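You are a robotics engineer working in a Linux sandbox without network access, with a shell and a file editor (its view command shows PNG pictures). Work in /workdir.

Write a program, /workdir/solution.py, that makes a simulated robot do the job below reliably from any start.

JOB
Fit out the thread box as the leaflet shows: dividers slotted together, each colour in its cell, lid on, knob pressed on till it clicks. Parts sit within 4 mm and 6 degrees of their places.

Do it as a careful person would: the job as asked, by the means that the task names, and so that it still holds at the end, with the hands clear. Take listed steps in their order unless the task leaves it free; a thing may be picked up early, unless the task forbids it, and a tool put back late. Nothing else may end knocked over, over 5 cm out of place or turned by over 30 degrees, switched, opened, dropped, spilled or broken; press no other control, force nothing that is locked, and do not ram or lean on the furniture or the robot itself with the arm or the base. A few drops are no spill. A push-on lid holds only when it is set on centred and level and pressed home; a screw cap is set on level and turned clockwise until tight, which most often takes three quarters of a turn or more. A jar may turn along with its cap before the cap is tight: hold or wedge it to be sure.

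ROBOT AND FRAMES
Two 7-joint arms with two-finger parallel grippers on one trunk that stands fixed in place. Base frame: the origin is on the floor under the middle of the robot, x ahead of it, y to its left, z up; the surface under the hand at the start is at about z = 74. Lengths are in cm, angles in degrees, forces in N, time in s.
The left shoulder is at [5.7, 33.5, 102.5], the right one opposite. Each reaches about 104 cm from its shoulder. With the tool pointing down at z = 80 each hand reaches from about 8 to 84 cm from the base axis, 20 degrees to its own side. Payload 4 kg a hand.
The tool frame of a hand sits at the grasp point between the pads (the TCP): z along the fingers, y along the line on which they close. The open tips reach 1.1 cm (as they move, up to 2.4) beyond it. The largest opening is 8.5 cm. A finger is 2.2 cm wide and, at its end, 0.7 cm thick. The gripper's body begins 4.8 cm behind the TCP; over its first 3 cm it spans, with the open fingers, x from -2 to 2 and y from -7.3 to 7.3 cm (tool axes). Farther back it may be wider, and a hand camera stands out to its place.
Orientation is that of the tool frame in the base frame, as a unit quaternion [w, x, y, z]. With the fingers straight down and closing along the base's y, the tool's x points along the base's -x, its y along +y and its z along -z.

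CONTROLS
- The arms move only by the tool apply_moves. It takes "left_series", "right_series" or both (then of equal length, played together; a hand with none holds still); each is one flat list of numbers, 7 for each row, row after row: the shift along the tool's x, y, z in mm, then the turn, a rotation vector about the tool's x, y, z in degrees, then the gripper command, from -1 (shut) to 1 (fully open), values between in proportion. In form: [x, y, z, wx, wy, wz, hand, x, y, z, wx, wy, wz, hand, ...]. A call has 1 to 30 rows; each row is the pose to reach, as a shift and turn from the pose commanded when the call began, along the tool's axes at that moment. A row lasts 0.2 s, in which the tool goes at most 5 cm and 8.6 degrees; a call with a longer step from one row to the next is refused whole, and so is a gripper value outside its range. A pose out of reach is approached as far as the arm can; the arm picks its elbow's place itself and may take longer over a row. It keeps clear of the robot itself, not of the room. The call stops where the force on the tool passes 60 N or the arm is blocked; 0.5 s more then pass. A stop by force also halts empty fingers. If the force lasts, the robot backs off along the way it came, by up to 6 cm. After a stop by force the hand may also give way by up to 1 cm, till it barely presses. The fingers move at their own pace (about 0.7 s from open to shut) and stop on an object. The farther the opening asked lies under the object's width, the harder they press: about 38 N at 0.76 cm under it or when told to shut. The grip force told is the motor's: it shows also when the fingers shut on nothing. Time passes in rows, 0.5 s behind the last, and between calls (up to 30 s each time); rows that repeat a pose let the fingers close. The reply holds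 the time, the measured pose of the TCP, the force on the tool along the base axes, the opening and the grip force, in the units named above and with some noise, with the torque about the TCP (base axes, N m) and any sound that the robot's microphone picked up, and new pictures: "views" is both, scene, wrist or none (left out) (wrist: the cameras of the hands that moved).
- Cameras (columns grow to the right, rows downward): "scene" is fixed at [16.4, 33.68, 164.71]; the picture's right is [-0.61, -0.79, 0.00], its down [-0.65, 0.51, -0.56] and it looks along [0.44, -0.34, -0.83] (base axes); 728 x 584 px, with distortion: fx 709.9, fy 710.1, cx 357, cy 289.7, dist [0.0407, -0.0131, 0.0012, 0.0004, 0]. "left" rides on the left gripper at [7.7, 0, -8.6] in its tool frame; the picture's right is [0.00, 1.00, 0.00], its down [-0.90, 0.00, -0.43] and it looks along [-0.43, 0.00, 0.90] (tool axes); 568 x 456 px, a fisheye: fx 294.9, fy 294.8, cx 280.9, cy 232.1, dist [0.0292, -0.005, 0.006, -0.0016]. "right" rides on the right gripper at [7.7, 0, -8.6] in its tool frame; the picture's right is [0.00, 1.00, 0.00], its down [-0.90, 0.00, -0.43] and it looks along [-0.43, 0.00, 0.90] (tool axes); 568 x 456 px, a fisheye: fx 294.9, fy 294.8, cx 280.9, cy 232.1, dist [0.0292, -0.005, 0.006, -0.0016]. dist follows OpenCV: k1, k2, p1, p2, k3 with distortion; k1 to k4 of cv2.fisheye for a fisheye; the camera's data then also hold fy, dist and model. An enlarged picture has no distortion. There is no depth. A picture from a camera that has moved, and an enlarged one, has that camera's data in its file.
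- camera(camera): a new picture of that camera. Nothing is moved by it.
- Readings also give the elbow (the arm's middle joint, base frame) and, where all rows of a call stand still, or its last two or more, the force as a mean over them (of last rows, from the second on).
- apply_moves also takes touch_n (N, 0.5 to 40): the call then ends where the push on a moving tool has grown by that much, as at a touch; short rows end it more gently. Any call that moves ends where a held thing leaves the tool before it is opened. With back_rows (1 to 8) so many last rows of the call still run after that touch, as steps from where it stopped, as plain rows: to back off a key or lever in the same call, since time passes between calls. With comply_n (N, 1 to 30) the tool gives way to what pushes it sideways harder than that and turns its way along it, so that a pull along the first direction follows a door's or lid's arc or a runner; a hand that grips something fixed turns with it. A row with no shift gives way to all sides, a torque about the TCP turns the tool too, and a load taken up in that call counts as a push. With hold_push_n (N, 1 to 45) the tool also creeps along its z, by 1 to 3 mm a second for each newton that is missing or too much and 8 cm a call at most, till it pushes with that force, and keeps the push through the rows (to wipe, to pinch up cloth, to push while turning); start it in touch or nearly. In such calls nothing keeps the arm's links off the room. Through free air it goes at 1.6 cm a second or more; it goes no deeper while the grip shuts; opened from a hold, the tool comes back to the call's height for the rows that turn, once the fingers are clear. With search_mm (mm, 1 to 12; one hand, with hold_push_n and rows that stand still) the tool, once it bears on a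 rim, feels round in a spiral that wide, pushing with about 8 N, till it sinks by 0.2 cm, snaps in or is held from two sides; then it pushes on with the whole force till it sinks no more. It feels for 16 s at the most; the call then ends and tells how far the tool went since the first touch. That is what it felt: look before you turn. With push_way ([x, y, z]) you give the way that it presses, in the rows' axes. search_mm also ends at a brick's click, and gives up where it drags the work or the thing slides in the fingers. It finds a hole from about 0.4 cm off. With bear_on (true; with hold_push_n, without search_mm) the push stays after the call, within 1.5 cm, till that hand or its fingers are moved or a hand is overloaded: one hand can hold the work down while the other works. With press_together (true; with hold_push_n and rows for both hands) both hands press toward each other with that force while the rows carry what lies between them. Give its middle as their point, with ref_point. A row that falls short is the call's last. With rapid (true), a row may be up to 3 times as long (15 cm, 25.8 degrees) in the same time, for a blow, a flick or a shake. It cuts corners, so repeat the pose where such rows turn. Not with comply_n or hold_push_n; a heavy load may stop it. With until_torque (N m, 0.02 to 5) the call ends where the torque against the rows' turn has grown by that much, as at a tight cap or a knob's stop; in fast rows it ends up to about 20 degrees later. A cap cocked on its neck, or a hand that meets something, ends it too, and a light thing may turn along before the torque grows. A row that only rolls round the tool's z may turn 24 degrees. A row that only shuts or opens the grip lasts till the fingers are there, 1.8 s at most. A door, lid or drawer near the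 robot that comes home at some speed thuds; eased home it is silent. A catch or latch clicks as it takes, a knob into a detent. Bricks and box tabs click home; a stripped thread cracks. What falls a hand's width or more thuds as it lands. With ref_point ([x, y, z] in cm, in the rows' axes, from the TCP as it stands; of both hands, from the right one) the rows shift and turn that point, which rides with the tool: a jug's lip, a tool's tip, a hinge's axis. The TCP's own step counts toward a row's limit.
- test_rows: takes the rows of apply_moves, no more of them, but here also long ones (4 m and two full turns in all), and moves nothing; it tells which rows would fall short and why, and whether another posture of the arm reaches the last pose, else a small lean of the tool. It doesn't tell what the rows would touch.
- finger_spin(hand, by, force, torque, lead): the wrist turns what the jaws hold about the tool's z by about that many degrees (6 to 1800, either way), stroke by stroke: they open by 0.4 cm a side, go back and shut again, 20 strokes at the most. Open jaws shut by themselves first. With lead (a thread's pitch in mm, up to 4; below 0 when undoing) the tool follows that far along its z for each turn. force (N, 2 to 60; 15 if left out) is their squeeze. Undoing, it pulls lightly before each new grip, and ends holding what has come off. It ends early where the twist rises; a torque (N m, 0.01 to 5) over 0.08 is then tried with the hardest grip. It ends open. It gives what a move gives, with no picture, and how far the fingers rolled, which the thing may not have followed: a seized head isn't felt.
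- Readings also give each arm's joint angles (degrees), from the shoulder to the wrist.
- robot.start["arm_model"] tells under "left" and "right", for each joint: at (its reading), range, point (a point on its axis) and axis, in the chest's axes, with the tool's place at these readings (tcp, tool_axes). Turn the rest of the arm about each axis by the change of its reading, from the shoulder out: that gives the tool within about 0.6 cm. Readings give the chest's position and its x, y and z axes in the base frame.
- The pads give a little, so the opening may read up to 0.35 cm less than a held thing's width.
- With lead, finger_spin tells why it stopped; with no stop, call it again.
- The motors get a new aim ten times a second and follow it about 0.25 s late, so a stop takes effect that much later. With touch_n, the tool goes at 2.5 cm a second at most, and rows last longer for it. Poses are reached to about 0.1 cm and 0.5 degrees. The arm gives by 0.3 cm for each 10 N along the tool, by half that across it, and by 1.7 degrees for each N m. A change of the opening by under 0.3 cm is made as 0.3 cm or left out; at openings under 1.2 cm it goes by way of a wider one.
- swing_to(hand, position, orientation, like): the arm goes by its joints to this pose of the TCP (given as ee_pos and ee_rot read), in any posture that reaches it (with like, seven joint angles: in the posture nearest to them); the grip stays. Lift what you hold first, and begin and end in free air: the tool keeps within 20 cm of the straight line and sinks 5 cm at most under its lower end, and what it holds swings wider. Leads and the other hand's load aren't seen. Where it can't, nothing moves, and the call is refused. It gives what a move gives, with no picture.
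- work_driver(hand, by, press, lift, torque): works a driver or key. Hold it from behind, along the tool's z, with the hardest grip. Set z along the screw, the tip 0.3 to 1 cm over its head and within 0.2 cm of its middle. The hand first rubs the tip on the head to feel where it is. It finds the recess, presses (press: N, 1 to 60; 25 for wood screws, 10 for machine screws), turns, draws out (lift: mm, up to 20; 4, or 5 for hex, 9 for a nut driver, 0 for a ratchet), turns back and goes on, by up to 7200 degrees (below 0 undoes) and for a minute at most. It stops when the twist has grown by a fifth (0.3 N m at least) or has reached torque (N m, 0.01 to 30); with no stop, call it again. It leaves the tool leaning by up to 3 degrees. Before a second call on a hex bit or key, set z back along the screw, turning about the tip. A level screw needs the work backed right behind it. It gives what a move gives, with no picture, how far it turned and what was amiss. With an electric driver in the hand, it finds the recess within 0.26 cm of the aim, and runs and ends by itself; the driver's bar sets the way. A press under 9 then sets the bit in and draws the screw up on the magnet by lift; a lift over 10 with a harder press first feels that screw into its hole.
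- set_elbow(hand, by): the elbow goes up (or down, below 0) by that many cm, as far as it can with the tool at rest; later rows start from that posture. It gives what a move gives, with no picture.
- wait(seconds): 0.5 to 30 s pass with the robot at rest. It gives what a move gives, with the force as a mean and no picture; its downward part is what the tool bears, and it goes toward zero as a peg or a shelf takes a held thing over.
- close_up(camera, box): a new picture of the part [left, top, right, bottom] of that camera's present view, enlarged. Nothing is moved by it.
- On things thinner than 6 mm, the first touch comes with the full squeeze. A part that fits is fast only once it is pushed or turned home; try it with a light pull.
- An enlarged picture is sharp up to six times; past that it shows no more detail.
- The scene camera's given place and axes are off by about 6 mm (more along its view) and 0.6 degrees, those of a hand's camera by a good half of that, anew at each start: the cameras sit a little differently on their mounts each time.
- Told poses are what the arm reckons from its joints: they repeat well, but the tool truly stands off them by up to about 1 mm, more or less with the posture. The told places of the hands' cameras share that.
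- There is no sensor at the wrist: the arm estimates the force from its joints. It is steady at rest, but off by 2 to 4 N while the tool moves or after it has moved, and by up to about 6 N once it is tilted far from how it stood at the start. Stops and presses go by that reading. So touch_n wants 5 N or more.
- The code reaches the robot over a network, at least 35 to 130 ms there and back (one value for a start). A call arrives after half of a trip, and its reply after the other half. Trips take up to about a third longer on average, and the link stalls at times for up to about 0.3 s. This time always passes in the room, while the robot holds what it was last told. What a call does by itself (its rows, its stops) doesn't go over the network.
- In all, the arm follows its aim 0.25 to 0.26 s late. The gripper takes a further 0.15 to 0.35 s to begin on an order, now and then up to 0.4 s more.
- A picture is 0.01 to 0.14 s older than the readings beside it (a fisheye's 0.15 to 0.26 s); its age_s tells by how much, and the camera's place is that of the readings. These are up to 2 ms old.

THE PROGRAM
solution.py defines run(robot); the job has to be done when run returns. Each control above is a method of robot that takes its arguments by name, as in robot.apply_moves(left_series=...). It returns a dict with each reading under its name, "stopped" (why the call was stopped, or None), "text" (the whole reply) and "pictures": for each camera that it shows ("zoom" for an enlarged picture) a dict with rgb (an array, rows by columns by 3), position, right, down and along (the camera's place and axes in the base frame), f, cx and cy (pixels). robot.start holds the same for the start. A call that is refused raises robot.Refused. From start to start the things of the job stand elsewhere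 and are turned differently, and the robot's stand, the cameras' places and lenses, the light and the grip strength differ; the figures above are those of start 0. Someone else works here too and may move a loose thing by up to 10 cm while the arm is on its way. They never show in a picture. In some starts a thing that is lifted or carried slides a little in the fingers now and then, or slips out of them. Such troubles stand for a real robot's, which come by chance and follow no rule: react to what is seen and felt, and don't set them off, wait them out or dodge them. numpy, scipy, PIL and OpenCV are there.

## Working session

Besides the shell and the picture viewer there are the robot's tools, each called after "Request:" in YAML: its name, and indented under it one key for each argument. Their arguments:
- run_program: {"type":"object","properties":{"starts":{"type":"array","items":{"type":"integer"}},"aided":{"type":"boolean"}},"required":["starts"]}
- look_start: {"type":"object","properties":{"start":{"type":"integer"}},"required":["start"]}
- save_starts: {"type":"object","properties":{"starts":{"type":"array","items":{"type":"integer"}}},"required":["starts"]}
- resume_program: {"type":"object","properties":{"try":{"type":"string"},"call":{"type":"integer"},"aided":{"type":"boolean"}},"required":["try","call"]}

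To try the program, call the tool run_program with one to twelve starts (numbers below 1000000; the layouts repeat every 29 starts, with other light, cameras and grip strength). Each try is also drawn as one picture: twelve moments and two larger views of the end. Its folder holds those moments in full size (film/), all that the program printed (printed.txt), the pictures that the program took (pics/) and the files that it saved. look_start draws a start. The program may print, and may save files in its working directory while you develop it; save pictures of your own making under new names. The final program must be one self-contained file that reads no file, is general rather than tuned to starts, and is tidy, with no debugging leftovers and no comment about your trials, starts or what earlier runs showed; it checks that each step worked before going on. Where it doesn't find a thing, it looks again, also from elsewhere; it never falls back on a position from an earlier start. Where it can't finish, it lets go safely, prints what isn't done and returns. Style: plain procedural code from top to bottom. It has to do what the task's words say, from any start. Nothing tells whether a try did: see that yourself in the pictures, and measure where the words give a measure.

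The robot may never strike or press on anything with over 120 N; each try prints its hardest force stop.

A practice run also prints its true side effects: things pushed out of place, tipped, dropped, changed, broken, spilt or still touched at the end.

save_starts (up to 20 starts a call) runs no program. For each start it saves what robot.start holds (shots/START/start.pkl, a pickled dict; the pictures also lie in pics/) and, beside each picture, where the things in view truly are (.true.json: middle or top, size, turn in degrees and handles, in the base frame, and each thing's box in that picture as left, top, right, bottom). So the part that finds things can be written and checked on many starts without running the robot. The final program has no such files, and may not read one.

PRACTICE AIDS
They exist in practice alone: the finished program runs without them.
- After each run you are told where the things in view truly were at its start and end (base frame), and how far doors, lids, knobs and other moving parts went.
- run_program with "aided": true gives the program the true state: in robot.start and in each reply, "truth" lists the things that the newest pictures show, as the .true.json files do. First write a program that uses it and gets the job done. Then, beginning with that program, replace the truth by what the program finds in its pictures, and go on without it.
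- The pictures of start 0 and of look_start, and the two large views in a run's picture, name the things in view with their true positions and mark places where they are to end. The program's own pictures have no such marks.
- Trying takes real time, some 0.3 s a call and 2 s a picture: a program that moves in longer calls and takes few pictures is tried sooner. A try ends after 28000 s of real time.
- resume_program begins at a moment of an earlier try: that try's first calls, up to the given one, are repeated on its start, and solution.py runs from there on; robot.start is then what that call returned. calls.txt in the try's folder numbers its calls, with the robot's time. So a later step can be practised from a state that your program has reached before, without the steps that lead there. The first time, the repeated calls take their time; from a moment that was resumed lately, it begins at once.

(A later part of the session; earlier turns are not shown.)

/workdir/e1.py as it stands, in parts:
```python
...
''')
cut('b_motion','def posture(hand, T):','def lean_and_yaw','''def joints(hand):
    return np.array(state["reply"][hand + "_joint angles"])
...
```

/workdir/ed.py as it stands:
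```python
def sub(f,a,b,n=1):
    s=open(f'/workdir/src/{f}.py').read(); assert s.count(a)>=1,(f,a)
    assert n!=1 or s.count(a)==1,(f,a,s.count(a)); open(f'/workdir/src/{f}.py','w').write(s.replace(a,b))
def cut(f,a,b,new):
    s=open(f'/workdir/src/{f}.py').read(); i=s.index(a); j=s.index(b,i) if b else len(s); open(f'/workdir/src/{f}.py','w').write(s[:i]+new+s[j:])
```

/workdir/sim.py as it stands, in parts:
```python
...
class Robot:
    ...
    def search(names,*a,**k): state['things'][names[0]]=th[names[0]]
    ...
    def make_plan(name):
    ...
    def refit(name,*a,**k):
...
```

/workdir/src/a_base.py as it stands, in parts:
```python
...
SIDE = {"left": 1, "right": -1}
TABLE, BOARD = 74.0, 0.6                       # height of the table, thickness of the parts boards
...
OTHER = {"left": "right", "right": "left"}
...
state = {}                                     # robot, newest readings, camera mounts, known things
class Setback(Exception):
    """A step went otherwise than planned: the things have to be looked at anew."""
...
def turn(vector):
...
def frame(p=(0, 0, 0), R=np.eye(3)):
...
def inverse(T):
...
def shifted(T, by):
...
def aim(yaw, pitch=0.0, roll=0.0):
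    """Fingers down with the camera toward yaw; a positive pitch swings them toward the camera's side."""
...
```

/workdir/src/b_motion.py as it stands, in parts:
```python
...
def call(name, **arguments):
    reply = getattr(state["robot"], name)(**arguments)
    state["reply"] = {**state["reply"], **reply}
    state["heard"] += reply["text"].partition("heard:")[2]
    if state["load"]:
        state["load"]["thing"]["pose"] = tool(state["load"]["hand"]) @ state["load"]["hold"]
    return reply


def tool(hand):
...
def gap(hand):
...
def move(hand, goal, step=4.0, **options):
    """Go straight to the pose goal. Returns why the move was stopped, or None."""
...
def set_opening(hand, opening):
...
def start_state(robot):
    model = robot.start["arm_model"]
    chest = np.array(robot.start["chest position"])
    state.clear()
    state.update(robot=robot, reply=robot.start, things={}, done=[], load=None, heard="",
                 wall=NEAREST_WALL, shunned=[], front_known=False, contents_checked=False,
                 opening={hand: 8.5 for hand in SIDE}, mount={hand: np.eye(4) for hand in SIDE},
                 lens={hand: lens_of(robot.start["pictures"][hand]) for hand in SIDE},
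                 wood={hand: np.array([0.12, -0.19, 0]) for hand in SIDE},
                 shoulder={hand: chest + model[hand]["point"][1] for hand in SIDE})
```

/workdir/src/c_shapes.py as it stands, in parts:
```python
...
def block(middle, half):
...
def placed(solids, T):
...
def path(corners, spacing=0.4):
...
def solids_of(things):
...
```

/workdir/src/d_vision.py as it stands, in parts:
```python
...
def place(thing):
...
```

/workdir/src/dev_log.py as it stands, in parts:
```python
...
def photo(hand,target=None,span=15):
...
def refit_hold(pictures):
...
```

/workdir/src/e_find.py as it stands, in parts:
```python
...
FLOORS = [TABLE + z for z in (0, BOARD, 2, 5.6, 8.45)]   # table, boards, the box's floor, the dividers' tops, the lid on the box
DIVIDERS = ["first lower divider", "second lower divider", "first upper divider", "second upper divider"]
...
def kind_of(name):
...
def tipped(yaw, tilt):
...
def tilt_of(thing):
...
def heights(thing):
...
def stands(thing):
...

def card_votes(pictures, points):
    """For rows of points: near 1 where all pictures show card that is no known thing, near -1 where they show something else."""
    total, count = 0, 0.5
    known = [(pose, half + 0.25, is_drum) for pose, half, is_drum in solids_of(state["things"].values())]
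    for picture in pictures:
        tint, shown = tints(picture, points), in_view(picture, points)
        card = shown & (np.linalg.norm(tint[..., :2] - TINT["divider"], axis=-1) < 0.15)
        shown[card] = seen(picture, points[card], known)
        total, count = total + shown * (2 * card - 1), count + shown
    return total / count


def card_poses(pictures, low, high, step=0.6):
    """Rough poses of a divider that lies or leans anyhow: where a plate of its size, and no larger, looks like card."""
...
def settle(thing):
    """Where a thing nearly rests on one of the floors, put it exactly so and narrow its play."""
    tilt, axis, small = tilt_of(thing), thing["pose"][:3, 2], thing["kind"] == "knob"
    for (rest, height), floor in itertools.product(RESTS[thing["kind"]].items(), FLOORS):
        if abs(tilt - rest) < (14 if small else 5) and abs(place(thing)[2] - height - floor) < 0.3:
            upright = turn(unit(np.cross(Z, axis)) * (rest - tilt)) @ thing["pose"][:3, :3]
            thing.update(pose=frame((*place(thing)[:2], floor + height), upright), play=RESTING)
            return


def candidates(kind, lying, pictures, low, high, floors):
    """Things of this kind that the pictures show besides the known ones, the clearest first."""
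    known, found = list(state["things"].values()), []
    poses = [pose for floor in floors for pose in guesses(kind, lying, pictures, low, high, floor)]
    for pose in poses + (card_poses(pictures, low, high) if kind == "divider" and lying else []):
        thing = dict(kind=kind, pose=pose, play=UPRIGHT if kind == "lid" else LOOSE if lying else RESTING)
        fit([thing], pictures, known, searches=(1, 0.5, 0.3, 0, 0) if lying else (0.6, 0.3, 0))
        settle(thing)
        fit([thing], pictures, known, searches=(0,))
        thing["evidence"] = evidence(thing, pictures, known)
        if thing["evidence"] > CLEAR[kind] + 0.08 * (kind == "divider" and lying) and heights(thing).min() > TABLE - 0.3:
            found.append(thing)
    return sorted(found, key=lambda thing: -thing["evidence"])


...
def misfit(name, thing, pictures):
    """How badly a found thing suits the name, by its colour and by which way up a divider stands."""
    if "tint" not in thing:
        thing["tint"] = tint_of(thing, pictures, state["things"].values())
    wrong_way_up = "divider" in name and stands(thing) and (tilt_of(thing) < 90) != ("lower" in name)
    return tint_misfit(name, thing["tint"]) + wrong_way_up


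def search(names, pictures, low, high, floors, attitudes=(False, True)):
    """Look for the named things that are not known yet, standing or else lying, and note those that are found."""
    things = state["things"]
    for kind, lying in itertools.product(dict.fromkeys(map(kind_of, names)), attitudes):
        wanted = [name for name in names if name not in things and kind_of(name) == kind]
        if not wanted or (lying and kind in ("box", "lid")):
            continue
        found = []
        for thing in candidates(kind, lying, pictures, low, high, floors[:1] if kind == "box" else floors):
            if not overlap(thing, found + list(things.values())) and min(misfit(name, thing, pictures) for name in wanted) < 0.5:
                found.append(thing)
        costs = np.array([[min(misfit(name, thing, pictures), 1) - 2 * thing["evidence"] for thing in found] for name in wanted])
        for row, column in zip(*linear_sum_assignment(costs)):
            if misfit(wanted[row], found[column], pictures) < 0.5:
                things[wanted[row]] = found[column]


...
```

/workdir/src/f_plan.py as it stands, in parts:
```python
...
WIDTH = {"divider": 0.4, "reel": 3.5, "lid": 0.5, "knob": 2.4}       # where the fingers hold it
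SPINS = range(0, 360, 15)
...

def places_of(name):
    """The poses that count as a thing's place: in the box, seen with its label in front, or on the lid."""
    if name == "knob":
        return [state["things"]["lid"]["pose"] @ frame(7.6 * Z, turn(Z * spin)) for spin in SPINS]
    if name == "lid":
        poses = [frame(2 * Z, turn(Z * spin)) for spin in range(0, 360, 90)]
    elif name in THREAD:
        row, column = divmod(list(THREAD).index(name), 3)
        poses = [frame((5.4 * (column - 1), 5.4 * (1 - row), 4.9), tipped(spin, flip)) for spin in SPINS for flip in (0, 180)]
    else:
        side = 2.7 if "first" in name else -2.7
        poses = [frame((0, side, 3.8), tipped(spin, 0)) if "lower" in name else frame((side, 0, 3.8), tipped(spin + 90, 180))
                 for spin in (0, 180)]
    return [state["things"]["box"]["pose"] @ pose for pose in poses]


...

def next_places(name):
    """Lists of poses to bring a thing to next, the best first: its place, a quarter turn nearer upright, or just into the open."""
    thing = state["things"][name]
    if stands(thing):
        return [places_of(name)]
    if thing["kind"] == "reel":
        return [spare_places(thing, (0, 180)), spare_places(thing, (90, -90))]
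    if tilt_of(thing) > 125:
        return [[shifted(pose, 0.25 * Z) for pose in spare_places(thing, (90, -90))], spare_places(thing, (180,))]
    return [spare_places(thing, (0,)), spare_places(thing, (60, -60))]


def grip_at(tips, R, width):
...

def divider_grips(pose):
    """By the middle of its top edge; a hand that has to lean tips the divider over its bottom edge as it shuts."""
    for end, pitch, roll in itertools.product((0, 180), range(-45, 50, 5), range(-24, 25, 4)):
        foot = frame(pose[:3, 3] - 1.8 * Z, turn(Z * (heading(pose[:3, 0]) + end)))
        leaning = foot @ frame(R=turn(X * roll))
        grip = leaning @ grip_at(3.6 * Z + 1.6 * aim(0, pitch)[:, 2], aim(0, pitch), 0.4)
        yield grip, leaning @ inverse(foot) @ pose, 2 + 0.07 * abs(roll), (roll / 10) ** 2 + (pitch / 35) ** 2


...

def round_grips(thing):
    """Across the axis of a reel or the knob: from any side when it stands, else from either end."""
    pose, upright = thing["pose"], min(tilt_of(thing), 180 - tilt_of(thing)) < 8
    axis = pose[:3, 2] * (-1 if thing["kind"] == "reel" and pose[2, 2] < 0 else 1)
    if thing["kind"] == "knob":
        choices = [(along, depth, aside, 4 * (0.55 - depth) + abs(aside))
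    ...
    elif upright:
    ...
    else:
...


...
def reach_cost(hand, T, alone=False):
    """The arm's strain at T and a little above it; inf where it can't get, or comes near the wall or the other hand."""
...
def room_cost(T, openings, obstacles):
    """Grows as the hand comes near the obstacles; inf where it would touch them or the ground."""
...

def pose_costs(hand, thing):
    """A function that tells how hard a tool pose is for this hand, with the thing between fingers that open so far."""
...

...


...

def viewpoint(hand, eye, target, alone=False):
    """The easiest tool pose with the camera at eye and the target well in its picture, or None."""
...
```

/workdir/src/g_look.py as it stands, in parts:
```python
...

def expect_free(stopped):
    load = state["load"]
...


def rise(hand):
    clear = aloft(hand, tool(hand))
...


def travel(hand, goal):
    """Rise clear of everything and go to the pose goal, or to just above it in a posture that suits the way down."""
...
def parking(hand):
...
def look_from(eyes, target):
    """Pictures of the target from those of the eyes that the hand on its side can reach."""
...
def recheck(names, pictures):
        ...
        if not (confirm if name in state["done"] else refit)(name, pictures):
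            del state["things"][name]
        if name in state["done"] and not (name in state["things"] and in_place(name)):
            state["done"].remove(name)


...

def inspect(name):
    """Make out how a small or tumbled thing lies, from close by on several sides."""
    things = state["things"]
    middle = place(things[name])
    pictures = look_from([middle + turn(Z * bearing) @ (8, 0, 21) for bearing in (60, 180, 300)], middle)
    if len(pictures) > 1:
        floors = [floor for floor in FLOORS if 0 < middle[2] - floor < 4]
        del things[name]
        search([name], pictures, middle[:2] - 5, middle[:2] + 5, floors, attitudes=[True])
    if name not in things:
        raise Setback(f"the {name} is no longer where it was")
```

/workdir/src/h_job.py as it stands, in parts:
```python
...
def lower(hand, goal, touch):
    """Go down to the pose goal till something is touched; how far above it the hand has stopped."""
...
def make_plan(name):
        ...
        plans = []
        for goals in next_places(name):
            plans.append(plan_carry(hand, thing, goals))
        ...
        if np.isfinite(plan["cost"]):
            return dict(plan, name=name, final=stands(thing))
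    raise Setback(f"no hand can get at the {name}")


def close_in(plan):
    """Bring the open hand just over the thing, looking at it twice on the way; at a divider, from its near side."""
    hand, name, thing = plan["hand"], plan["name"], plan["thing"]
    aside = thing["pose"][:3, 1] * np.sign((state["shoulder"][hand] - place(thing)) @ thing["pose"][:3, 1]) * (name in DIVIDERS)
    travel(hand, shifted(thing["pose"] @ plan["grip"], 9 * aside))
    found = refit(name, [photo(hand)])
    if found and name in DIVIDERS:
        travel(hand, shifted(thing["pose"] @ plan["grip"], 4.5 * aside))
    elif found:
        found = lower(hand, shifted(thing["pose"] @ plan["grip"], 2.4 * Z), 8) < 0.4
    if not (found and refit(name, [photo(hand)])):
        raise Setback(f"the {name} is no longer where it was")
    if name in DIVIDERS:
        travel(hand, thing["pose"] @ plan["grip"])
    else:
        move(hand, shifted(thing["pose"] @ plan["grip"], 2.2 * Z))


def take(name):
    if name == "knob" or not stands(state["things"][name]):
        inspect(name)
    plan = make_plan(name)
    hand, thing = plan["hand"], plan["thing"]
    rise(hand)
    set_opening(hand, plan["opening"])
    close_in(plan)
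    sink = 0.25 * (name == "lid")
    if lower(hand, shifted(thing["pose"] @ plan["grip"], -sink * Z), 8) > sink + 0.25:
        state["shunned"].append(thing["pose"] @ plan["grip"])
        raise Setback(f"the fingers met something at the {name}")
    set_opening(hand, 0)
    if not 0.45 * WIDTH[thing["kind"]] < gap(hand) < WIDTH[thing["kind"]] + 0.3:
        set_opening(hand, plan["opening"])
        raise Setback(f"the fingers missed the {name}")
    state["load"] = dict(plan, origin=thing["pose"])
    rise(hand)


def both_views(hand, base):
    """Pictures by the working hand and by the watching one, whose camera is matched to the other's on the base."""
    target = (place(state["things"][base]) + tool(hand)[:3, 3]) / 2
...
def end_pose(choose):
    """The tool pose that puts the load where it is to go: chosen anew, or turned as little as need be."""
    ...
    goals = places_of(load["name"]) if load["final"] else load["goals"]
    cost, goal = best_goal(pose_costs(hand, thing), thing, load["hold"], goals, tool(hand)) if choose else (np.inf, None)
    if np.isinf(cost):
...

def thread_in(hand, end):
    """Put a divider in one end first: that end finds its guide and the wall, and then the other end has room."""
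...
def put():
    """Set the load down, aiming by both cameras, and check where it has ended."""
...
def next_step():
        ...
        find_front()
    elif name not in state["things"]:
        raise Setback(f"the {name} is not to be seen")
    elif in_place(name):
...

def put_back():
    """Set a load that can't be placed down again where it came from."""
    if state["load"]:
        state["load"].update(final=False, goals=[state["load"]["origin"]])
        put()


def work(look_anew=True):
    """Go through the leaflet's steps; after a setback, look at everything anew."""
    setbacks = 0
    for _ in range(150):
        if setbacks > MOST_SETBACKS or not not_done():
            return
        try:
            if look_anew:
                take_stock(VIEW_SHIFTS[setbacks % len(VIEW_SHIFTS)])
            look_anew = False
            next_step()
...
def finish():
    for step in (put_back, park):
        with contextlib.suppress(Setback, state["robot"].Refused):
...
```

View /workdir/view/a.png

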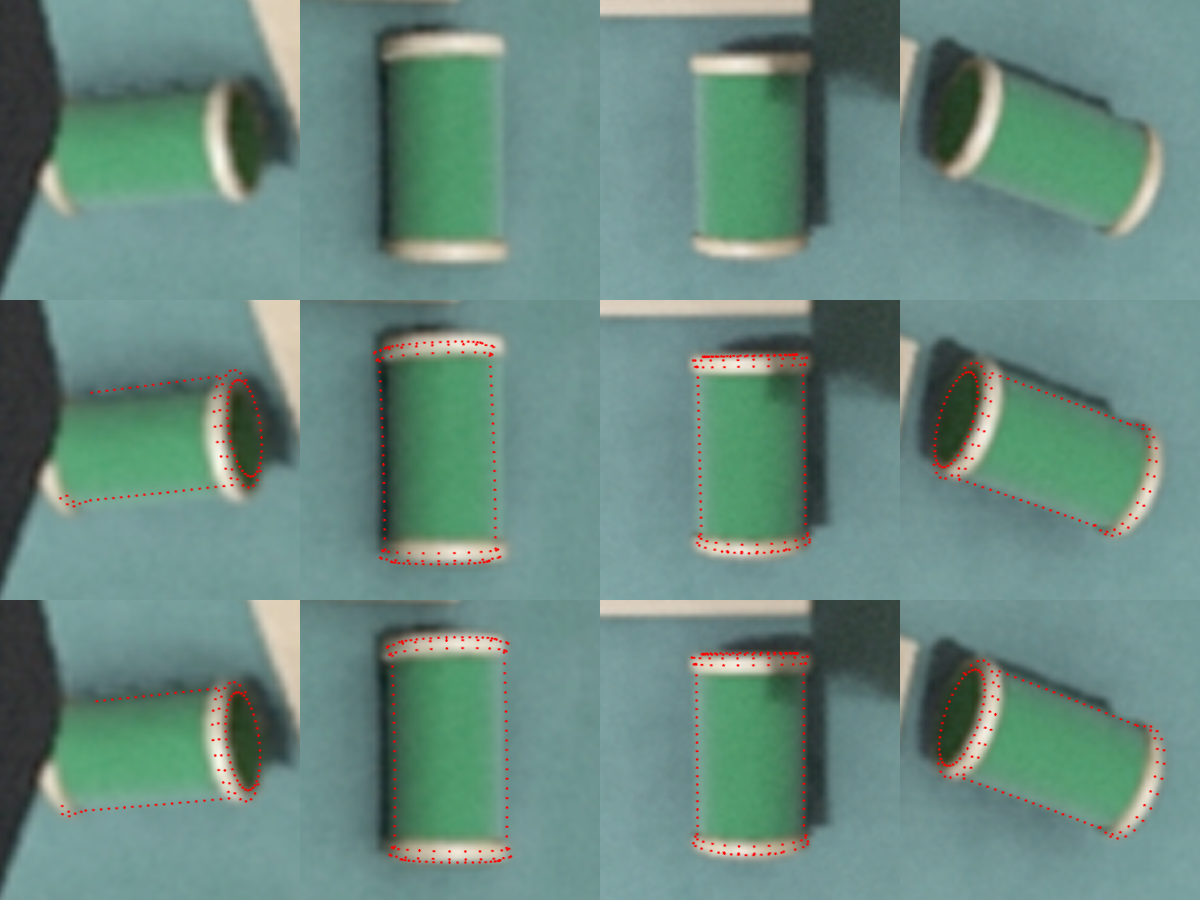

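```bash
cd /workdir; for r in runs/0{18,19,20}_start*; do [ -f $r/trace.txt ] && grep -B3 'SETBACK.*slipped' $r/trace.txt | grep -v '^--' | sed "s|^|${r#runs/} |; s/ q\[.*\] e-*[0-9]* / /; s/; the commanded.*//" | cut -c1-260; done 2>/dev/null | head -60
```

```text
018_start11 #373 t709 lower<take r n6 {'touch_n': 8} p[65.18, 7.26, 85.24] y30p10r-1 F[-2.7, -1.7, -1.4] g1.98 d[-0.1 -0.6 -0.2][ 0.1  0.1 -0. ]  
018_start11 #374 t711 set_opening<take r n4  p[65.18, 7.26, 85.27] y30p10r-1 F[-2.3, -1.3, -0.9] g0.48 d[0.  0.  0.3][0.1 0.  0. ]  
018_start11 #375 t713 rise<take r n6  p[65.12, 7.28, 90.67] y30p10r-0 F[-2.6, -2.4, -2.1] g0.0 d[ -0.6   0.2 -17.8][-0.1 -0.1 -0. ] stopped in row 5 (right hand): the held thing left the tool
018_start11 SETBACK the lid slipped out of the fingers
018_start19 #215 t428 lower<take r n6 {'touch_n': 8} p[60.03, -37.61, 81.32] y45p15r-0 F[0.9, 3.8, -0.4] g5.04 d[-0.2 -0.4 -0.2][ 0.2 -0.2 -0.1]  
018_start19 #216 t429 set_opening<take r n4  p[60.03, -37.61, 81.36] y45p15r-0 F[0.8, 3.8, 0.1] g3.44 d[0.  0.  0.4][0. 0. 0.]  
018_start19 #217 t432 rise<take r n8  p[60.02, -37.53, 89.92] y45p15r0 F[1.2, 3.6, -2.4] g0.0 d[-0.1  0.8 -0.3][-0.1 -0.  -0.1] stopped in row 8 (right hand): the held thing left the tool
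018_start19 SETBACK the green slipped out of the fingers
019_start11 #279 t562 lower<take l n7 {'touch_n': 8} p[64.27, 20.17, 81.35] y60p0r0 F[-1.9, -0.6, 1.8] g5.06 d[-1.1 -0.3 -0.5][ 0.1 -0.1  0.1]  
019_start11 #280 t564 set_opening<take l n4  p[64.3, 20.15, 81.37] y60p0r0 F[-1.6, -1.2, 1.9] g3.49 d[ 0.3 -0.2  0.2][0. 0. 0.]  
019_start11 #281 t566 rise<take l n8  p[64.24, 20.18, 90.03] y60p0r0 F[1.3, -0.8, -0.1] g0.0 d[-0.6  0.3  0.3][-0.  -0.2 -0.1] stopped in row 8 (left hand): the held thing left the tool
019_start11 SETBACK the blue slipped out of the fingers
020_start10 #41 t121 lower<take l n17 {'touch_n': 8} p[65.17, 33.42, 79.04] y90p5r0 F[0.0, 0.0, 0.6] g2.0 d[0.5 1.  0.2][ 0.  -0.   0.2]  
020_start10 #42 t123 set_opening<take l n4  p[65.14, 33.42, 79.04] y90p5r0 F[-0.7, -0.1, 0.8] g0.4 d[-0.3  0.   0. ][-0.   0.  -0.1]  
020_start10 #43 t125 rise<take l n7  p[65.11, 33.35, 86.85] y90p5r0 F[0.1, 0.8, 0.2] g0.0 d[-0.3 -0.7 -1.7][ 0.1 -0.1  0.1] stopped in row 7 (left hand): the held thing left the tool
020_start10 SETBACK the first lower divider slipped out of the fingers
020_start10 #338 t684 rise<take l n8  p[58.55, 36.57, 90.06] y60p-0r-0 F[0.4, -0.2, -1.3] g3.48 d[-0.6  0.   0.5][ 0. -0. -0.]  
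020_start10 STEP at 338
020_start10 #339 t686 travel<put l n10  p[58.97, 17.71, 89.92] y57p0r-0 F[-0.1, 0.6, -0.1] g1.08 d[-1.5 92.8 -0.8][0.1 0.2 1.5] stopped in row 6 (left hand): the held thing left the tool
020_start10 SETBACK the black slipped out of the fingers
020_start14 #152 t329 travel<put l n5  p[41.36, 14.01, 86.35] y-0p0r0 F[0.4, -0.7, 0.9] g3.44 d[-0.4  0.1  0.4][-0.3  0.  -0.3]  
020_start14    hold [153, 154] ev0.41>0.46 d[ 0.06  0.03 -0.05][0.   0.43 0.09] before red [39.96 14.01 84.75] y86.9 t90.0 after red [40.02 13.97 84.8 ] y139.9 t89.6
020_start14 #155 t331 lower<set_down l n22 {'touch_n': 8} p[41.36, 14.02, 83.46] y0p-0r0 F[1.9, -0.4, 0.2] g0.0 d[ 0.1 -0.2 46.7][-0.2 -0.3  0.1] stopped in row 9 (left hand): the held thing left the tool
020_start14 SETBACK the red slipped out of the fingers
020_start14 #382 t772 rise<take l n8  p[63.32, 27.01, 89.99] y-60p15r0 F[-1.9, 0.6, -2.9] g1.48 d[0.7 0.8 0.4][-0.2  0.4  0. ] stopped in row 8 (left hand): the held thing left the tool
020_start14 SETBACK stopped in row 8 (left hand): the held thing left the tool
020_start14 #383 t776 travel<park l n14  p[43.95, 30.97, 101.97] y0p-0r0 F[0.1, 2.0, -1.2] g0.0 d[-0.5 -0.3 -0.3][-0.1  0.1  0. ]  
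020_start14 SETBACK the black slipped out of the fingers
020_start2 #468 t900 lower<take r n7 {'touch_n': 8} p[59.16, -14.11, 77.95] y60p15r0 F[-0.4, -3.7, 0.3] g3.96 d[ 0.3 -0.   0.3][ 0.1 -0.2 -0.1]  
020_start2 #469 t901 set_opening<take r n4  p[59.18, -14.14, 77.98] y60p15r0 F[-0.6, -3.6, -0.8] g2.35 d[ 0.2 -0.3  0.3][-0.2  0.1  0. ]  
020_start2 #470 t903 rise<take r n8  p[59.24, -14.08, 87.3] y60p15r0 F[-1.6, -0.7, -2.1] g0.0 d[0.6 0.6 0.3][ 0.1 -0.1 -0.2] stopped in row 8 (right hand): the held thing left the tool
020_start2 SETBACK the knob slipped out of the fingers
020_start21 #45 t145 rise<take l n7  p[74.84, 23.21, 87.05] y-90p10r-0 F[0.9, 1.5, -3.9] g0.38 d[-0.3 -0.4  0.2][ 0.1  0.1 -0.2]  
020_start21 STEP at 45
020_start21 #46 t146 travel<put l n12  p[71.47, 14.05, 86.94] y-89p10r0 F[0.1, 1.8, -3.0] g0.0 d[ 81.6 222.8  -0.7][ 0.2  0.3 -5.2] stopped in row 4 (left hand): the held thing left the tool
020_start21 SETBACK the first lower divider slipped out of the fingers
020_start23 #67 t182 lower<take l n18 {'touch_n': 8} p[68.89, 23.56, 79.01] y-90p15r0 F[-1.1, 0.1, 2.4] g2.0 d[0.3 0.2 0.2][0.4 0.1 0.1]  
020_start23 #68 t184 set_opening<take l n4  p[68.87, 23.56, 79.0] y-90p15r0 F[-2.0, -0.1, 2.0] g0.4 d[-0.2  0.  -0.1][0.  0.  0.1]  
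020_start23 #69 t185 rise<take l n7  p[68.91, 23.64, 85.49] y-90p15r0 F[-0.2, 0.4, -1.6] g0.0 d[  0.4   0.8 -15.5][ 0.1 -0.1  0. ] stopped in row 6 (left hand): the held thing left the tool
020_start23 SETBACK the second lower divider slipped out of the fingers
020_start9 #92 t228 rise<take l n8  p[72.68, 33.22, 87.54] y90p0r0 F[0.0, 0.4, 0.4] g0.4 d[-0.2  0.5  0.3][ 0.  -0.2  0.2]  
020_start9 STEP at 92
020_start9 #93 t229 travel<put l n15  p[70.9, 26.43, 87.6] y68p0r-0 F[-0.2, 0.5, -0.9] g0.0 d[ 48.9 180.    1.1][ 0.2 -0.1 60.5] stopped in row 5 (left hand): the held thing left the tool
020_start9 SETBACK the first upper divider slipped out of the fingers
```

```bash
cd /workdir; cp -r src src_v5; cat > /tmp/e.py <<'E'
import sys; sys.path.insert(0,'/workdir')
from ed import *
# ---- perception
sub('e_find','''def card_votes(''','''def upward(thing):
    """The way by which fingers come to a thing: from straight above, or along a flat thing's axis that is nearest to that."""
    axes = thing["pose"][:3, :3]
    column = abs(axes[2]).argmax()
    return Z if thing["kind"] in ("reel", "knob") else axes[:, column] * np.sign(axes[2, column])


def lies_flat(thing):
    return thing["kind"] == "divider" and abs(thing["pose"][2, 1]) > abs(thing["pose"][2, 2])


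def ready(thing):
    """Whether a thing lies so that one grip can bring it to its place."""
    return stands(thing) if thing["kind"] in ("reel", "knob") else not lies_flat(thing)


def card_votes(''')
sub('e_find','''        if abs(tilt - rest) < (14 if small else 5) and abs(place(thing)[2] - height - floor) < 0.3:''',
'''        if abs(tilt - rest) < (14 if small else 5) and (-0.9 if floor == TABLE else -0.3) < place(thing)[2] - height - floor < 0.3:''')
sub('e_find','''def candidates(kind, lying, pictures, low, high, floors):''','''def candidates(kind, lying, pictures, low, high, floors, hints):''')
sub('e_find','''    for pose in poses + (card_poses(pictures, low, high) if kind == "divider" and lying else []):''',
'''    for pose in poses + list(hints) + (card_poses(pictures, low, high) if kind == "divider" and lying else []):''')
sub('e_find','''and stands(thing) and (tilt_of(thing) < 90)''','''and ready(thing) and (tilt_of(thing) < 90)''')
sub('e_find','''floors, attitudes=(False, True)):''','''floors, attitudes=(False, True), hints=()):''')
sub('e_find','''floors[:1] if kind == "box" else floors):''','''floors[:1] if kind == "box" else floors, hints):''')
sub('b_motion','''shunned=[], ''','''shunned=[], last_seen={}, ''')
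# ---- planning
sub('f_plan','''def next_places(name):
    """Lists of poses to bring a thing to next, the best first: its place, a quarter turn nearer upright, or just into the open."""
    thing = state["things"][name]
    if stands(thing):
        return [places_of(name)]
''','''def meeting_places(name, hand):
    """Poses in the air in which this hand offers a divider's top edge to the other one."""
    return [frame(MEETING, turn(Z * yaw) @ turn(X * 45 * SIDE[hand]) @ tipped(spin, 180 * ("upper" in name)))
            for yaw in (-20, 0, 20) for spin in (0, 180)]


def next_places(name, hand):
    """Lists of poses to bring a thing to next, the best first: its place, a quarter turn nearer upright, or just into the open."""
    thing = state["things"][name]
    if ready(thing):
        return [places_of(name)]
    if thing["kind"] == "divider":
        return [meeting_places(name, hand)]
''')
sub('f_plan','''

def places_of(''','''MEETING = (48, 3, 91)                                                # where one hand passes a divider to the other


def places_of(''')
cut('f_plan','def divider_grips','def round_grips','''def face_grips(pose):
    """A divider by the middle of its top edge; a hand that has to lean tips it over its bottom edge as it shuts."""
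    for end, pitch, roll in itertools.product((0, 180), range(-45, 50, 5), range(-24, 25, 4)):
        foot = pose @ frame(R=tipped(end, 180 * (pose[2, 2] < 0))) @ frame(-1.8 * Z)
        leaning = foot @ frame(R=turn(X * roll))
        grip = leaning @ grip_at(3.6 * Z + 1.6 * aim(0, pitch)[:, 2], aim(0, pitch), 0.4)
        yield grip, leaning @ inverse(foot) @ pose, 2 + 0.07 * abs(roll), (roll / 10) ** 2 + (pitch / 35) ** 2


def edge_grips(pose):
    """A divider that lies flat by its long edges, near one end; the fingers feel their way down over the last bit."""
    for end, along, pitch in itertools.product((0, 180), (-6.6, -5.3, 5.3, 6.6), (-10, 0, 10)):
        flat = pose @ frame(R=turn(X * -90 * np.sign(pose[2, 1])) @ turn(Z * end))
        grip = flat @ grip_at(along * X + 0.55 * Z, aim(0, pitch), 3.6)
        yield grip, shifted(pose, 0.7 * flat[:3, 2]), 4.4, (pitch / 7) ** 2 + abs(along) - 5.3 + 0.5 * (along > 0)


def lid_grips(pose):
    """By its peg, with the fingers' lowest corner on the collar."""
    for yaw, pitch in itertools.product(SPINS, range(-25, 26, 5)):
        R = aim(yaw, pitch)
        tips = (6.45 + 0.6 * np.sin(np.radians(abs(pitch)))) * Z + 0.5 * np.sign(pitch) * R[:, 0]
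        yield pose @ grip_at(tips, R, 0.5), pose, 1.5, (pitch / 8) ** 2


''')
cut('f_plan','def pose_costs','def viewpoint','''def pose_costs(hand, thing, width):
    """A function that tells how hard a tool pose is for this hand, with the thing between fingers that open so far."""
    obstacles, known = solids_of(other for other in state["things"].values() if other is not thing), {}
    if thing["kind"] != "lid" and "lid" in state["things"]:
        obstacles += placed([block((0, 0, 6.3), (8, 8, 0.12))], state["things"]["lid"]["pose"])      # its window

    def cost(T, opening=width + 0.9):
        key = (np.rint(T[:3] * 20 + 0.123).astype(int).tobytes(), opening)
        if key not in known:
            known[key] = reach_cost(hand, T) if T[2, 2] < -0.4 else np.inf
            if np.isfinite(known[key]):
                known[key] += room_cost(T, (width, opening), obstacles)
                known[key] += sum(3 for bad in state["shunned"] if np.allclose(T, bad, atol=[0.3, 0.3, 0.3, 2]))
        return known[key]
    return cost


def best_goal(cost, hold, goals, start):
    """The cost of the easiest of the goal poses for a thing held like this by a tool now at start, and that pose."""
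    ends = [goal @ inverse(hold) for goal in goals]
    costs = [cost(end) + 0.2 * np.linalg.norm(end[:3, 0] - start[:3, 0]) for end in ends]
    return min(costs), goals[np.argmin(costs)]


def grips_of(thing):
    """The thing's width between the fingers, and grips: the tool's pose, the thing's once it is gripped, the opening, a cost."""
    if lies_flat(thing):
        return 3.6, edge_grips(thing["pose"])
    kind, pose = thing["kind"], thing["pose"]
    return WIDTH[kind], face_grips(pose) if kind == "divider" else lid_grips(pose) if kind == "lid" else round_grips(thing)


def plan_carry(hand, thing, goals):
    """The easiest way for this hand to take the thing and set it down in one of the goal poses; its cost is inf if there is none."""
    width, grips = grips_of(thing)
    cost, best = pose_costs(hand, thing, width), dict(cost=np.inf)
    grips = [(extra + cost(grip, opening), grip, pose, opening) for grip, pose, opening, extra in grips]
    for first, grip, pose, opening in sorted(grips, key=lambda option: option[0]):
        if first >= best["cost"]:
            break
        hold = inverse(grip) @ pose
        total = first + best_goal(cost, hold, goals, grip)[0]
        if total < best["cost"]:
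            best = dict(cost=total, grip=inverse(thing["pose"]) @ grip, hold=hold, opening=opening)
    return dict(best, hand=hand, thing=thing, width=width, goals=goals)


''')
# ---- looking
cut('g_look','def expect_free','def rise','''def forget(name):
    state["last_seen"][name] = place(state["things"].pop(name))


def holds(hand, width):
    return 0.45 * width < gap(hand) < width + 0.3 and state["reply"][hand + "_grasp_force"] > 3


def expect_free(stopped):
    load = state["load"]
    if load and ("left the tool" in (state["reply"].get("stopped") or "") or not holds(load["hand"], load["width"])):
        state["load"] = None
        forget(load["name"])
        raise Setback(f"the {load['name']} slipped out of the fingers")
    if stopped:
        raise Setback(stopped)


''')
sub('g_look','''            del state["things"][name]
        if name in state["done"]''','''            forget(name)
        if name in state["done"]''')
cut('g_look','def inspect',None,'''def inspect(name):
    """Make out how a small, tumbled or lost thing lies, from close by on several sides."""
    things = state["things"]
    hints = [things[name]["pose"]] if name in things else []
    middle = place(things[name]) if hints else np.append(state["last_seen"][name][:2], TABLE + 2)
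    if hints and kind_of(name) in ("reel", "knob"):
        eyes = [middle + turn(Z * bearing) @ (8, 0, 21) for bearing in (60, 180, 300)]
    else:
        eyes = [middle + turn(Z * bearing) @ (13, 0, 23) for bearing in (45, 135, 225, 315)]
    pictures = look_from(eyes, middle)
    if len(pictures) > 1 and hints:
        forget(name)
        floors = [floor for floor in FLOORS if 0 < middle[2] - floor < 4]
        search([name], pictures, middle[:2] - 5, middle[:2] + 5, floors, [True], hints)
    elif len(pictures) > 1:
        search([name], pictures, middle[:2] - 14, middle[:2] + 14, FLOORS)
    if name not in things:
        raise Setback(f"the {name} is not to be seen")
''')
# ---- job
sub('h_job','next_places(name):','next_places(name, hand):')
sub('h_job','final=stands(thing))','final=ready(thing))')
cut('h_job','def close_in','def both_views','''def close_in(plan):
    """Bring the open hand just over the thing, looking at it twice on the way; at a divider on edge, from one side."""
    hand, name, thing = plan["hand"], plan["name"], plan["thing"]
    on_edge, normal = name in DIVIDERS and plan["final"], thing["pose"][:3, 1]
    aside = on_edge * normal * np.sign(normal @ (state["shoulder"][hand] - place(thing) if stands(thing) else Z))

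    def over():
        return shifted(thing["pose"] @ plan["grip"], 2.3 * upward(thing))

    travel(hand, shifted(over(), 9 * aside - 2.3 * Z))
    found = refit(name, [photo(hand)])
    if found and on_edge:
        travel(hand, shifted(over(), 4.5 * aside - 2.3 * Z))
    elif found:
        found = lower(hand, over(), 8) < 0.4
    if not (found and refit(name, [photo(hand)])):
        raise Setback(f"the {name} is no longer where it was")
    if on_edge:
        travel(hand, shifted(over(), -2.3 * Z))
    move(hand, over(), step=1, touch_n=8)


def take(name):
    if name == "knob" or not stands(state["things"][name]):
        inspect(name)
    plan = make_plan(name)
    hand, thing = plan["hand"], plan["thing"]
    rise(hand)
    set_opening(hand, plan["opening"])
    close_in(plan)
    sink = 0.9 if lies_flat(thing) else 0.25 * (name == "lid")
    if lower(hand, shifted(thing["pose"] @ plan["grip"], -sink * upward(thing)), 8) > (0.55 if sink else 0.25):
        state["shunned"].append(thing["pose"] @ plan["grip"])
        raise Setback(f"the fingers met something at the {name}")
    set_opening(hand, plan["width"] - 0.22 if lies_flat(thing) else 0)      # card is held only lightly by its edges
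    if not holds(hand, plan["width"]):
        set_opening(hand, plan["opening"])
        raise Setback(f"the fingers missed the {name}")
    state["load"] = dict(plan, origin=thing["pose"])
    rise(hand)


''')
sub('h_job','''best_goal(pose_costs(hand, thing), thing, load["hold"]''','''best_goal(pose_costs(hand, thing, load["width"]), load["hold"]''')
sub('h_job','''def thread_in(''','''def hand_over():
    """Pass a divider that is held by its edges to the other hand, which takes it by its faces."""
    load = state["load"]
    holder, taker, thing = load["hand"], OTHER[load["hand"]], load["thing"]
    travel(taker, parking(taker))
    set_opening(taker, 3)
    travel(holder, end_pose(True))
    grips = [(cost + reach_cost(taker, T, alone=True), T) for T, _, opening, cost in face_grips(thing["pose"]) if cost == 0]
    hold = inverse(min(grips, key=lambda option: option[0])[1]) @ thing["pose"]
    travel(taker, shifted(thing["pose"] @ inverse(hold) @ frame(-10 * Z), 6 * tool(holder)[:3, 2]))
    refit_hold([photo(holder), photo(taker)])
    grip = thing["pose"] @ inverse(hold)
    expect_free(move(taker, grip @ frame(-4 * Z), step=2) or move(taker, grip, step=0.45, touch_n=8))
    set_opening(taker, 0)
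    if not holds(taker, WIDTH["divider"]):
        set_opening(taker, 3)
        move(taker, grip @ frame(-10 * Z), step=2)
        raise Setback(f"the {taker} hand missed the {load['name']}")
    load.update(hand=taker, hold=hold, width=WIDTH["divider"], final=True)
    set_opening(holder, 5.5)
    expect_free(move(holder, tool(holder) @ frame(-12 * Z), step=2))


def thread_in(''')
sub('h_job','''    if state["load"]:
        put()
    elif not state["front_known"]:''','''    if state["load"] and state["load"]["name"] in DIVIDERS and not state["load"]["final"]:
        hand_over()
    elif state["load"]:
        put()
    elif not state["front_known"]:''')
sub('h_job','''    elif name not in state["things"]:
        raise''','''    elif name not in state["things"] and name in state["last_seen"]:
        inspect(name)
    elif name not in state["things"]:
        raise''')
cut('h_job','def put_back','def work','''def put_back():
    """Set a load that can't be placed down again where it came from."""
    if state["load"]:
        state["load"].update(final=False, goals=[state["load"]["origin"]])
        put()


def let_go():
    """Lower a load that is still held till it touches, and open the fingers."""
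    if state["load"]:
        hand = state["load"]["hand"]
        move(hand, shifted(tool(hand), (TABLE - heights(state["load"]["thing"]).min()) * Z), step=0.45, touch_n=7)
        state["load"] = None
        set_opening(hand, gap(hand) + 1.1)


''')
sub('h_job','(put_back, park)','(put_back, let_go, park)')
E
python3 /tmp/e.py; cat sim.py
```

```text
# kinematic dry run of the whole job on true layouts
from vt import *
import json,traceback
g=load(*ALL); globals().update(g)
np.set_printoptions(precision=1,suppress=True,linewidth=200)
WALL={0:-65,1:-70,2:-55,3:-50,5:-60,7:-65,11:-55,16:-55,19:-65,20:-55,27:-60}
def layout(s):
    T={}
    for q in (s,s+29):
      for f in glob.glob(f'shots/{q}/pics/*.true.json'):
        for t in json.load(open(f))['things']: T[t['name']+(str(round(t['centre'][0]/2)) if 'div' in t['name'] else '')]=t
    th={}; D=sorted([t for t in T.values() if 'div' in t['name']],key=lambda t:t['centre'][0]); D=[D[0]]+[b for a,b in zip(D,D[1:]) if b['centre'][0]-a['centre'][0]>1]
    for n,t in zip(DIVIDERS,D): th[n]=dict(kind='divider',pose=frame(t['centre'],tipped(t['yaw'],t['tilt'])))
    for t in T.values():
        n=t['name']; c=np.array(t['centre'])
        if n=='thread box': th['box']=dict(kind='box',pose=frame(c-2.8*Z,tipped(t['yaw'],0)))
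        elif n=='window lid': th['lid']=dict(kind='lid',pose=frame(c-3.6*Z,tipped(t['yaw'],0)))
        elif n=='lid knob': th['knob']=dict(kind='knob',pose=frame(c,tipped(t['yaw']-90,t['tilt'])))
    for t in T.values():
        n=t['name']; c=np.array(t['centre'])
        if 'reel' in n:
            yaw=t['yaw']+90
            if 20<t['tilt']<70: yaw=heading(place(th['box'])-c)
            th[n.split()[0]]=dict(kind='reel',pose=frame(c+.05*Z*(t['tilt']>80),tipped(yaw if t['tilt']>10 else 0,t['tilt'])))
    gr=np.full(np.subtract(AREA[1],AREA[0]),TABLE+.6); gr[:19,:]=TABLE
    by=int(place(th['box'])[1]-AREA[0][1]); gr[:,by-13:by+13]=TABLE; gr[:,:by-46]=TABLE
    for n,t in th.items():
        t['play']=RESTING
        if t['kind'] in('reel','knob'):
            i,j=np.rint(place(t)[:2]-AREA[0]).astype(int); low=heights(t).min()<74.3
            gr[max(i-3,0):i+4,max(j-3,0):j+4]=TABLE+(0 if low else .6)
    lo=min(place(t)[1]-9*(n=='lid') for n,t in th.items())
    return th,gr,WALL.get(s,min(-50,5*np.floor((lo-11)/5)))
class Robot:
    class Refused(Exception): pass
    def __init__(s,n,wall):
        s.start=pickle.load(open(f'shots/{n}/start.pkl','rb')); s.q={h:np.array(s.start[h+'_joint angles']) for h in SIDE}; s.gap={h:8.5 for h in SIDE}
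        s.rows=s.calls=s.swings=s.big=0; s.wall=wall; s.room=99; s.ev=[]; s.qmax=np.zeros(7); s.dev=0
    def reply(s):
        r=dict(text='heard: snap',stopped=None); s.calls+=1
        for h in SIDE:
            T,P,_=arm_at(h,s.q[h]); x,y,z,w=Rotation.from_matrix(T[:3,:3]).as_quat()
            r.update({h+'_ee_pos':T[:3,3],h+'_ee_rot':(w,x,y,z),h+'_finger_gap':s.gap[h],h+'_joint angles':s.q[h].copy(),h+'_elbow':P[3]})
        return r
    def ik(s,h,q,G,shares=(.33,.5,1,1)):
        for k in shares:
            T,P,A=arm_at(h,q); J=np.hstack([np.cross(A,T[:3,3]-P)/100,A]); e=np.r_[(G-T)[:3,3]/100,np.radians(turn_vector(G[:3,:3]@T[:3,:3].T))]
            q=q+k*np.degrees(J@np.linalg.solve(J.T@J+1e-5*np.eye(6),e))
        return q,P
    def apply_moves(s,left_series=None,right_series=None,**o):
        h='left' if left_series else 'right'; R=np.reshape(left_series or right_series,(-1,7)); T0=arm_at(h,s.q[h])[0]; prev=T0
        assert len(R)<=30
        for r in R:
            G=nudged(T0,np.r_[r[:3]/10,r[3:6]])
            if np.linalg.norm((G-prev)[:3,3])>5 or np.linalg.norm(turn_vector(G[:3,:3]@prev[:3,:3].T))>8.6: raise s.Refused('row too long')
            prev=G; s.q[h],P=s.ik(h,s.q[h],G); s.rows+=1; s.room=min(s.room,P[3][1]-s.wall); s.qmax=np.maximum(s.qmax,abs(s.q[h]))
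            if (abs(s.q[h])>[175,126,175,145,175,117,175]).any(): s.ev.append(f'LIMIT {h} {s.q[h]}'); break
        o=(R[-1,6]+1)*4.25; s.gap[h]=o if o>.01 else g['_w']; return s.reply()
    def swing_to(s,hand,position,orientation,like):
        w,x,y,z=orientation; G=frame(position,Rotation.from_quat([x,y,z,w]).as_matrix()); q0=s.q[hand]; T0=arm_at(hand,q0)[0]
        s.q[hand]=s.ik(hand,np.array(like),G,(1,1,1,1))[0]
        if np.linalg.norm((T0-G)[:3,3])<.1:
            s.swings+=1; d=np.linalg.norm((arm_at(hand,(q0+s.q[hand])/2)[0]-G)[:3,3]); s.dev=max(s.dev,d)
            if d>1.5: s.ev.append(f'dev{d:.1f} {q0.round()}>{s.q[hand].round()}')
        elif s.calls>2: s.big+=1; s.ev.append(f'BIG {hand} {T0[:3,3]}{q0.round()}>{G[:3,3]}{s.q[hand].round()}')
        return s.reply()
def desc(T): return f"y{heading(np.cross(Z,T[:3,1])):.0f}p{np.degrees(np.arcsin(T[2,0])):.0f}"
for n in map(int,sys.argv[1:]):
    th,gr,wall=layout(n); rb=Robot(n,wall); out=[]; t0=time.time()
    def first_look(p): state['things'].update(th); state.update(ground=gr,wall=max(wall+.5,-69.5))
    def take_stock(shift):
        survey(shift)
        if not state['things']: first_look(0)
    def confirm(name,p):
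        t=state['things'][name]; t['pose']=nearest_pose(places_of(name),t['pose']); return True
    def find_front():
        for o in (0,180):
            eye,label=carry(state['things']['box']['pose']@frame(R=turn(Z*o)),[(0,-25,24),(0,-9.5,1)])
            if eye[0]<82: look_from([eye],label)
        state['front_known']=True
    def search(names,*a,**k): state['things'][names[0]]=th[names[0]]
    mp=g.setdefault('_mp',g['make_plan'])
    def make_plan(name):
        p=mp(name); g['_w']=WIDTH[p['thing']['kind']]; t=p['thing']
        if p['cost']>5.5 or not p['final']:
            G=t['pose']@p['grip']; goal=best_goal(pose_costs(p['hand'],t),t,p['hold'],p['goals'],G)[1]
            out.append(f"{name[:8]}{'' if p['final'] else '^'}{p['hand'][0]} c{p['cost']:.1f} {desc(G)}>{desc(goal@inverse(p['hold']))}@{goal[0,3]:.0f},{goal[1,3]:.0f}")
        return p
    def refit(name,*a,**k):
        if not is_held(state['things'][name]): settle(state['things'][name])
        return True
    g.update(photo=lambda *a:dict(),refit=refit,confirm=confirm,take_stock=take_stock,find_front=find_front,search=search,refit_hold=lambda p:0,make_plan=make_plan,_w=0,MOST_SETBACKS=2,print=lambda s:out.append(s) if 'fitted' not in s else 0)
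    try: run(rb)
    except Exception: out.append(traceback.format_exc()[-500:])
    print(n,f'{time.time()-t0:.0f}s w{wall:.0f} room{rb.room:.1f} rows{rb.rows} sw{rb.swings} dev{rb.dev:.1f} q{rb.qmax.astype(int)}','; '.join(out),'|',' '.join(rb.ev[:3]),flush=True)
```

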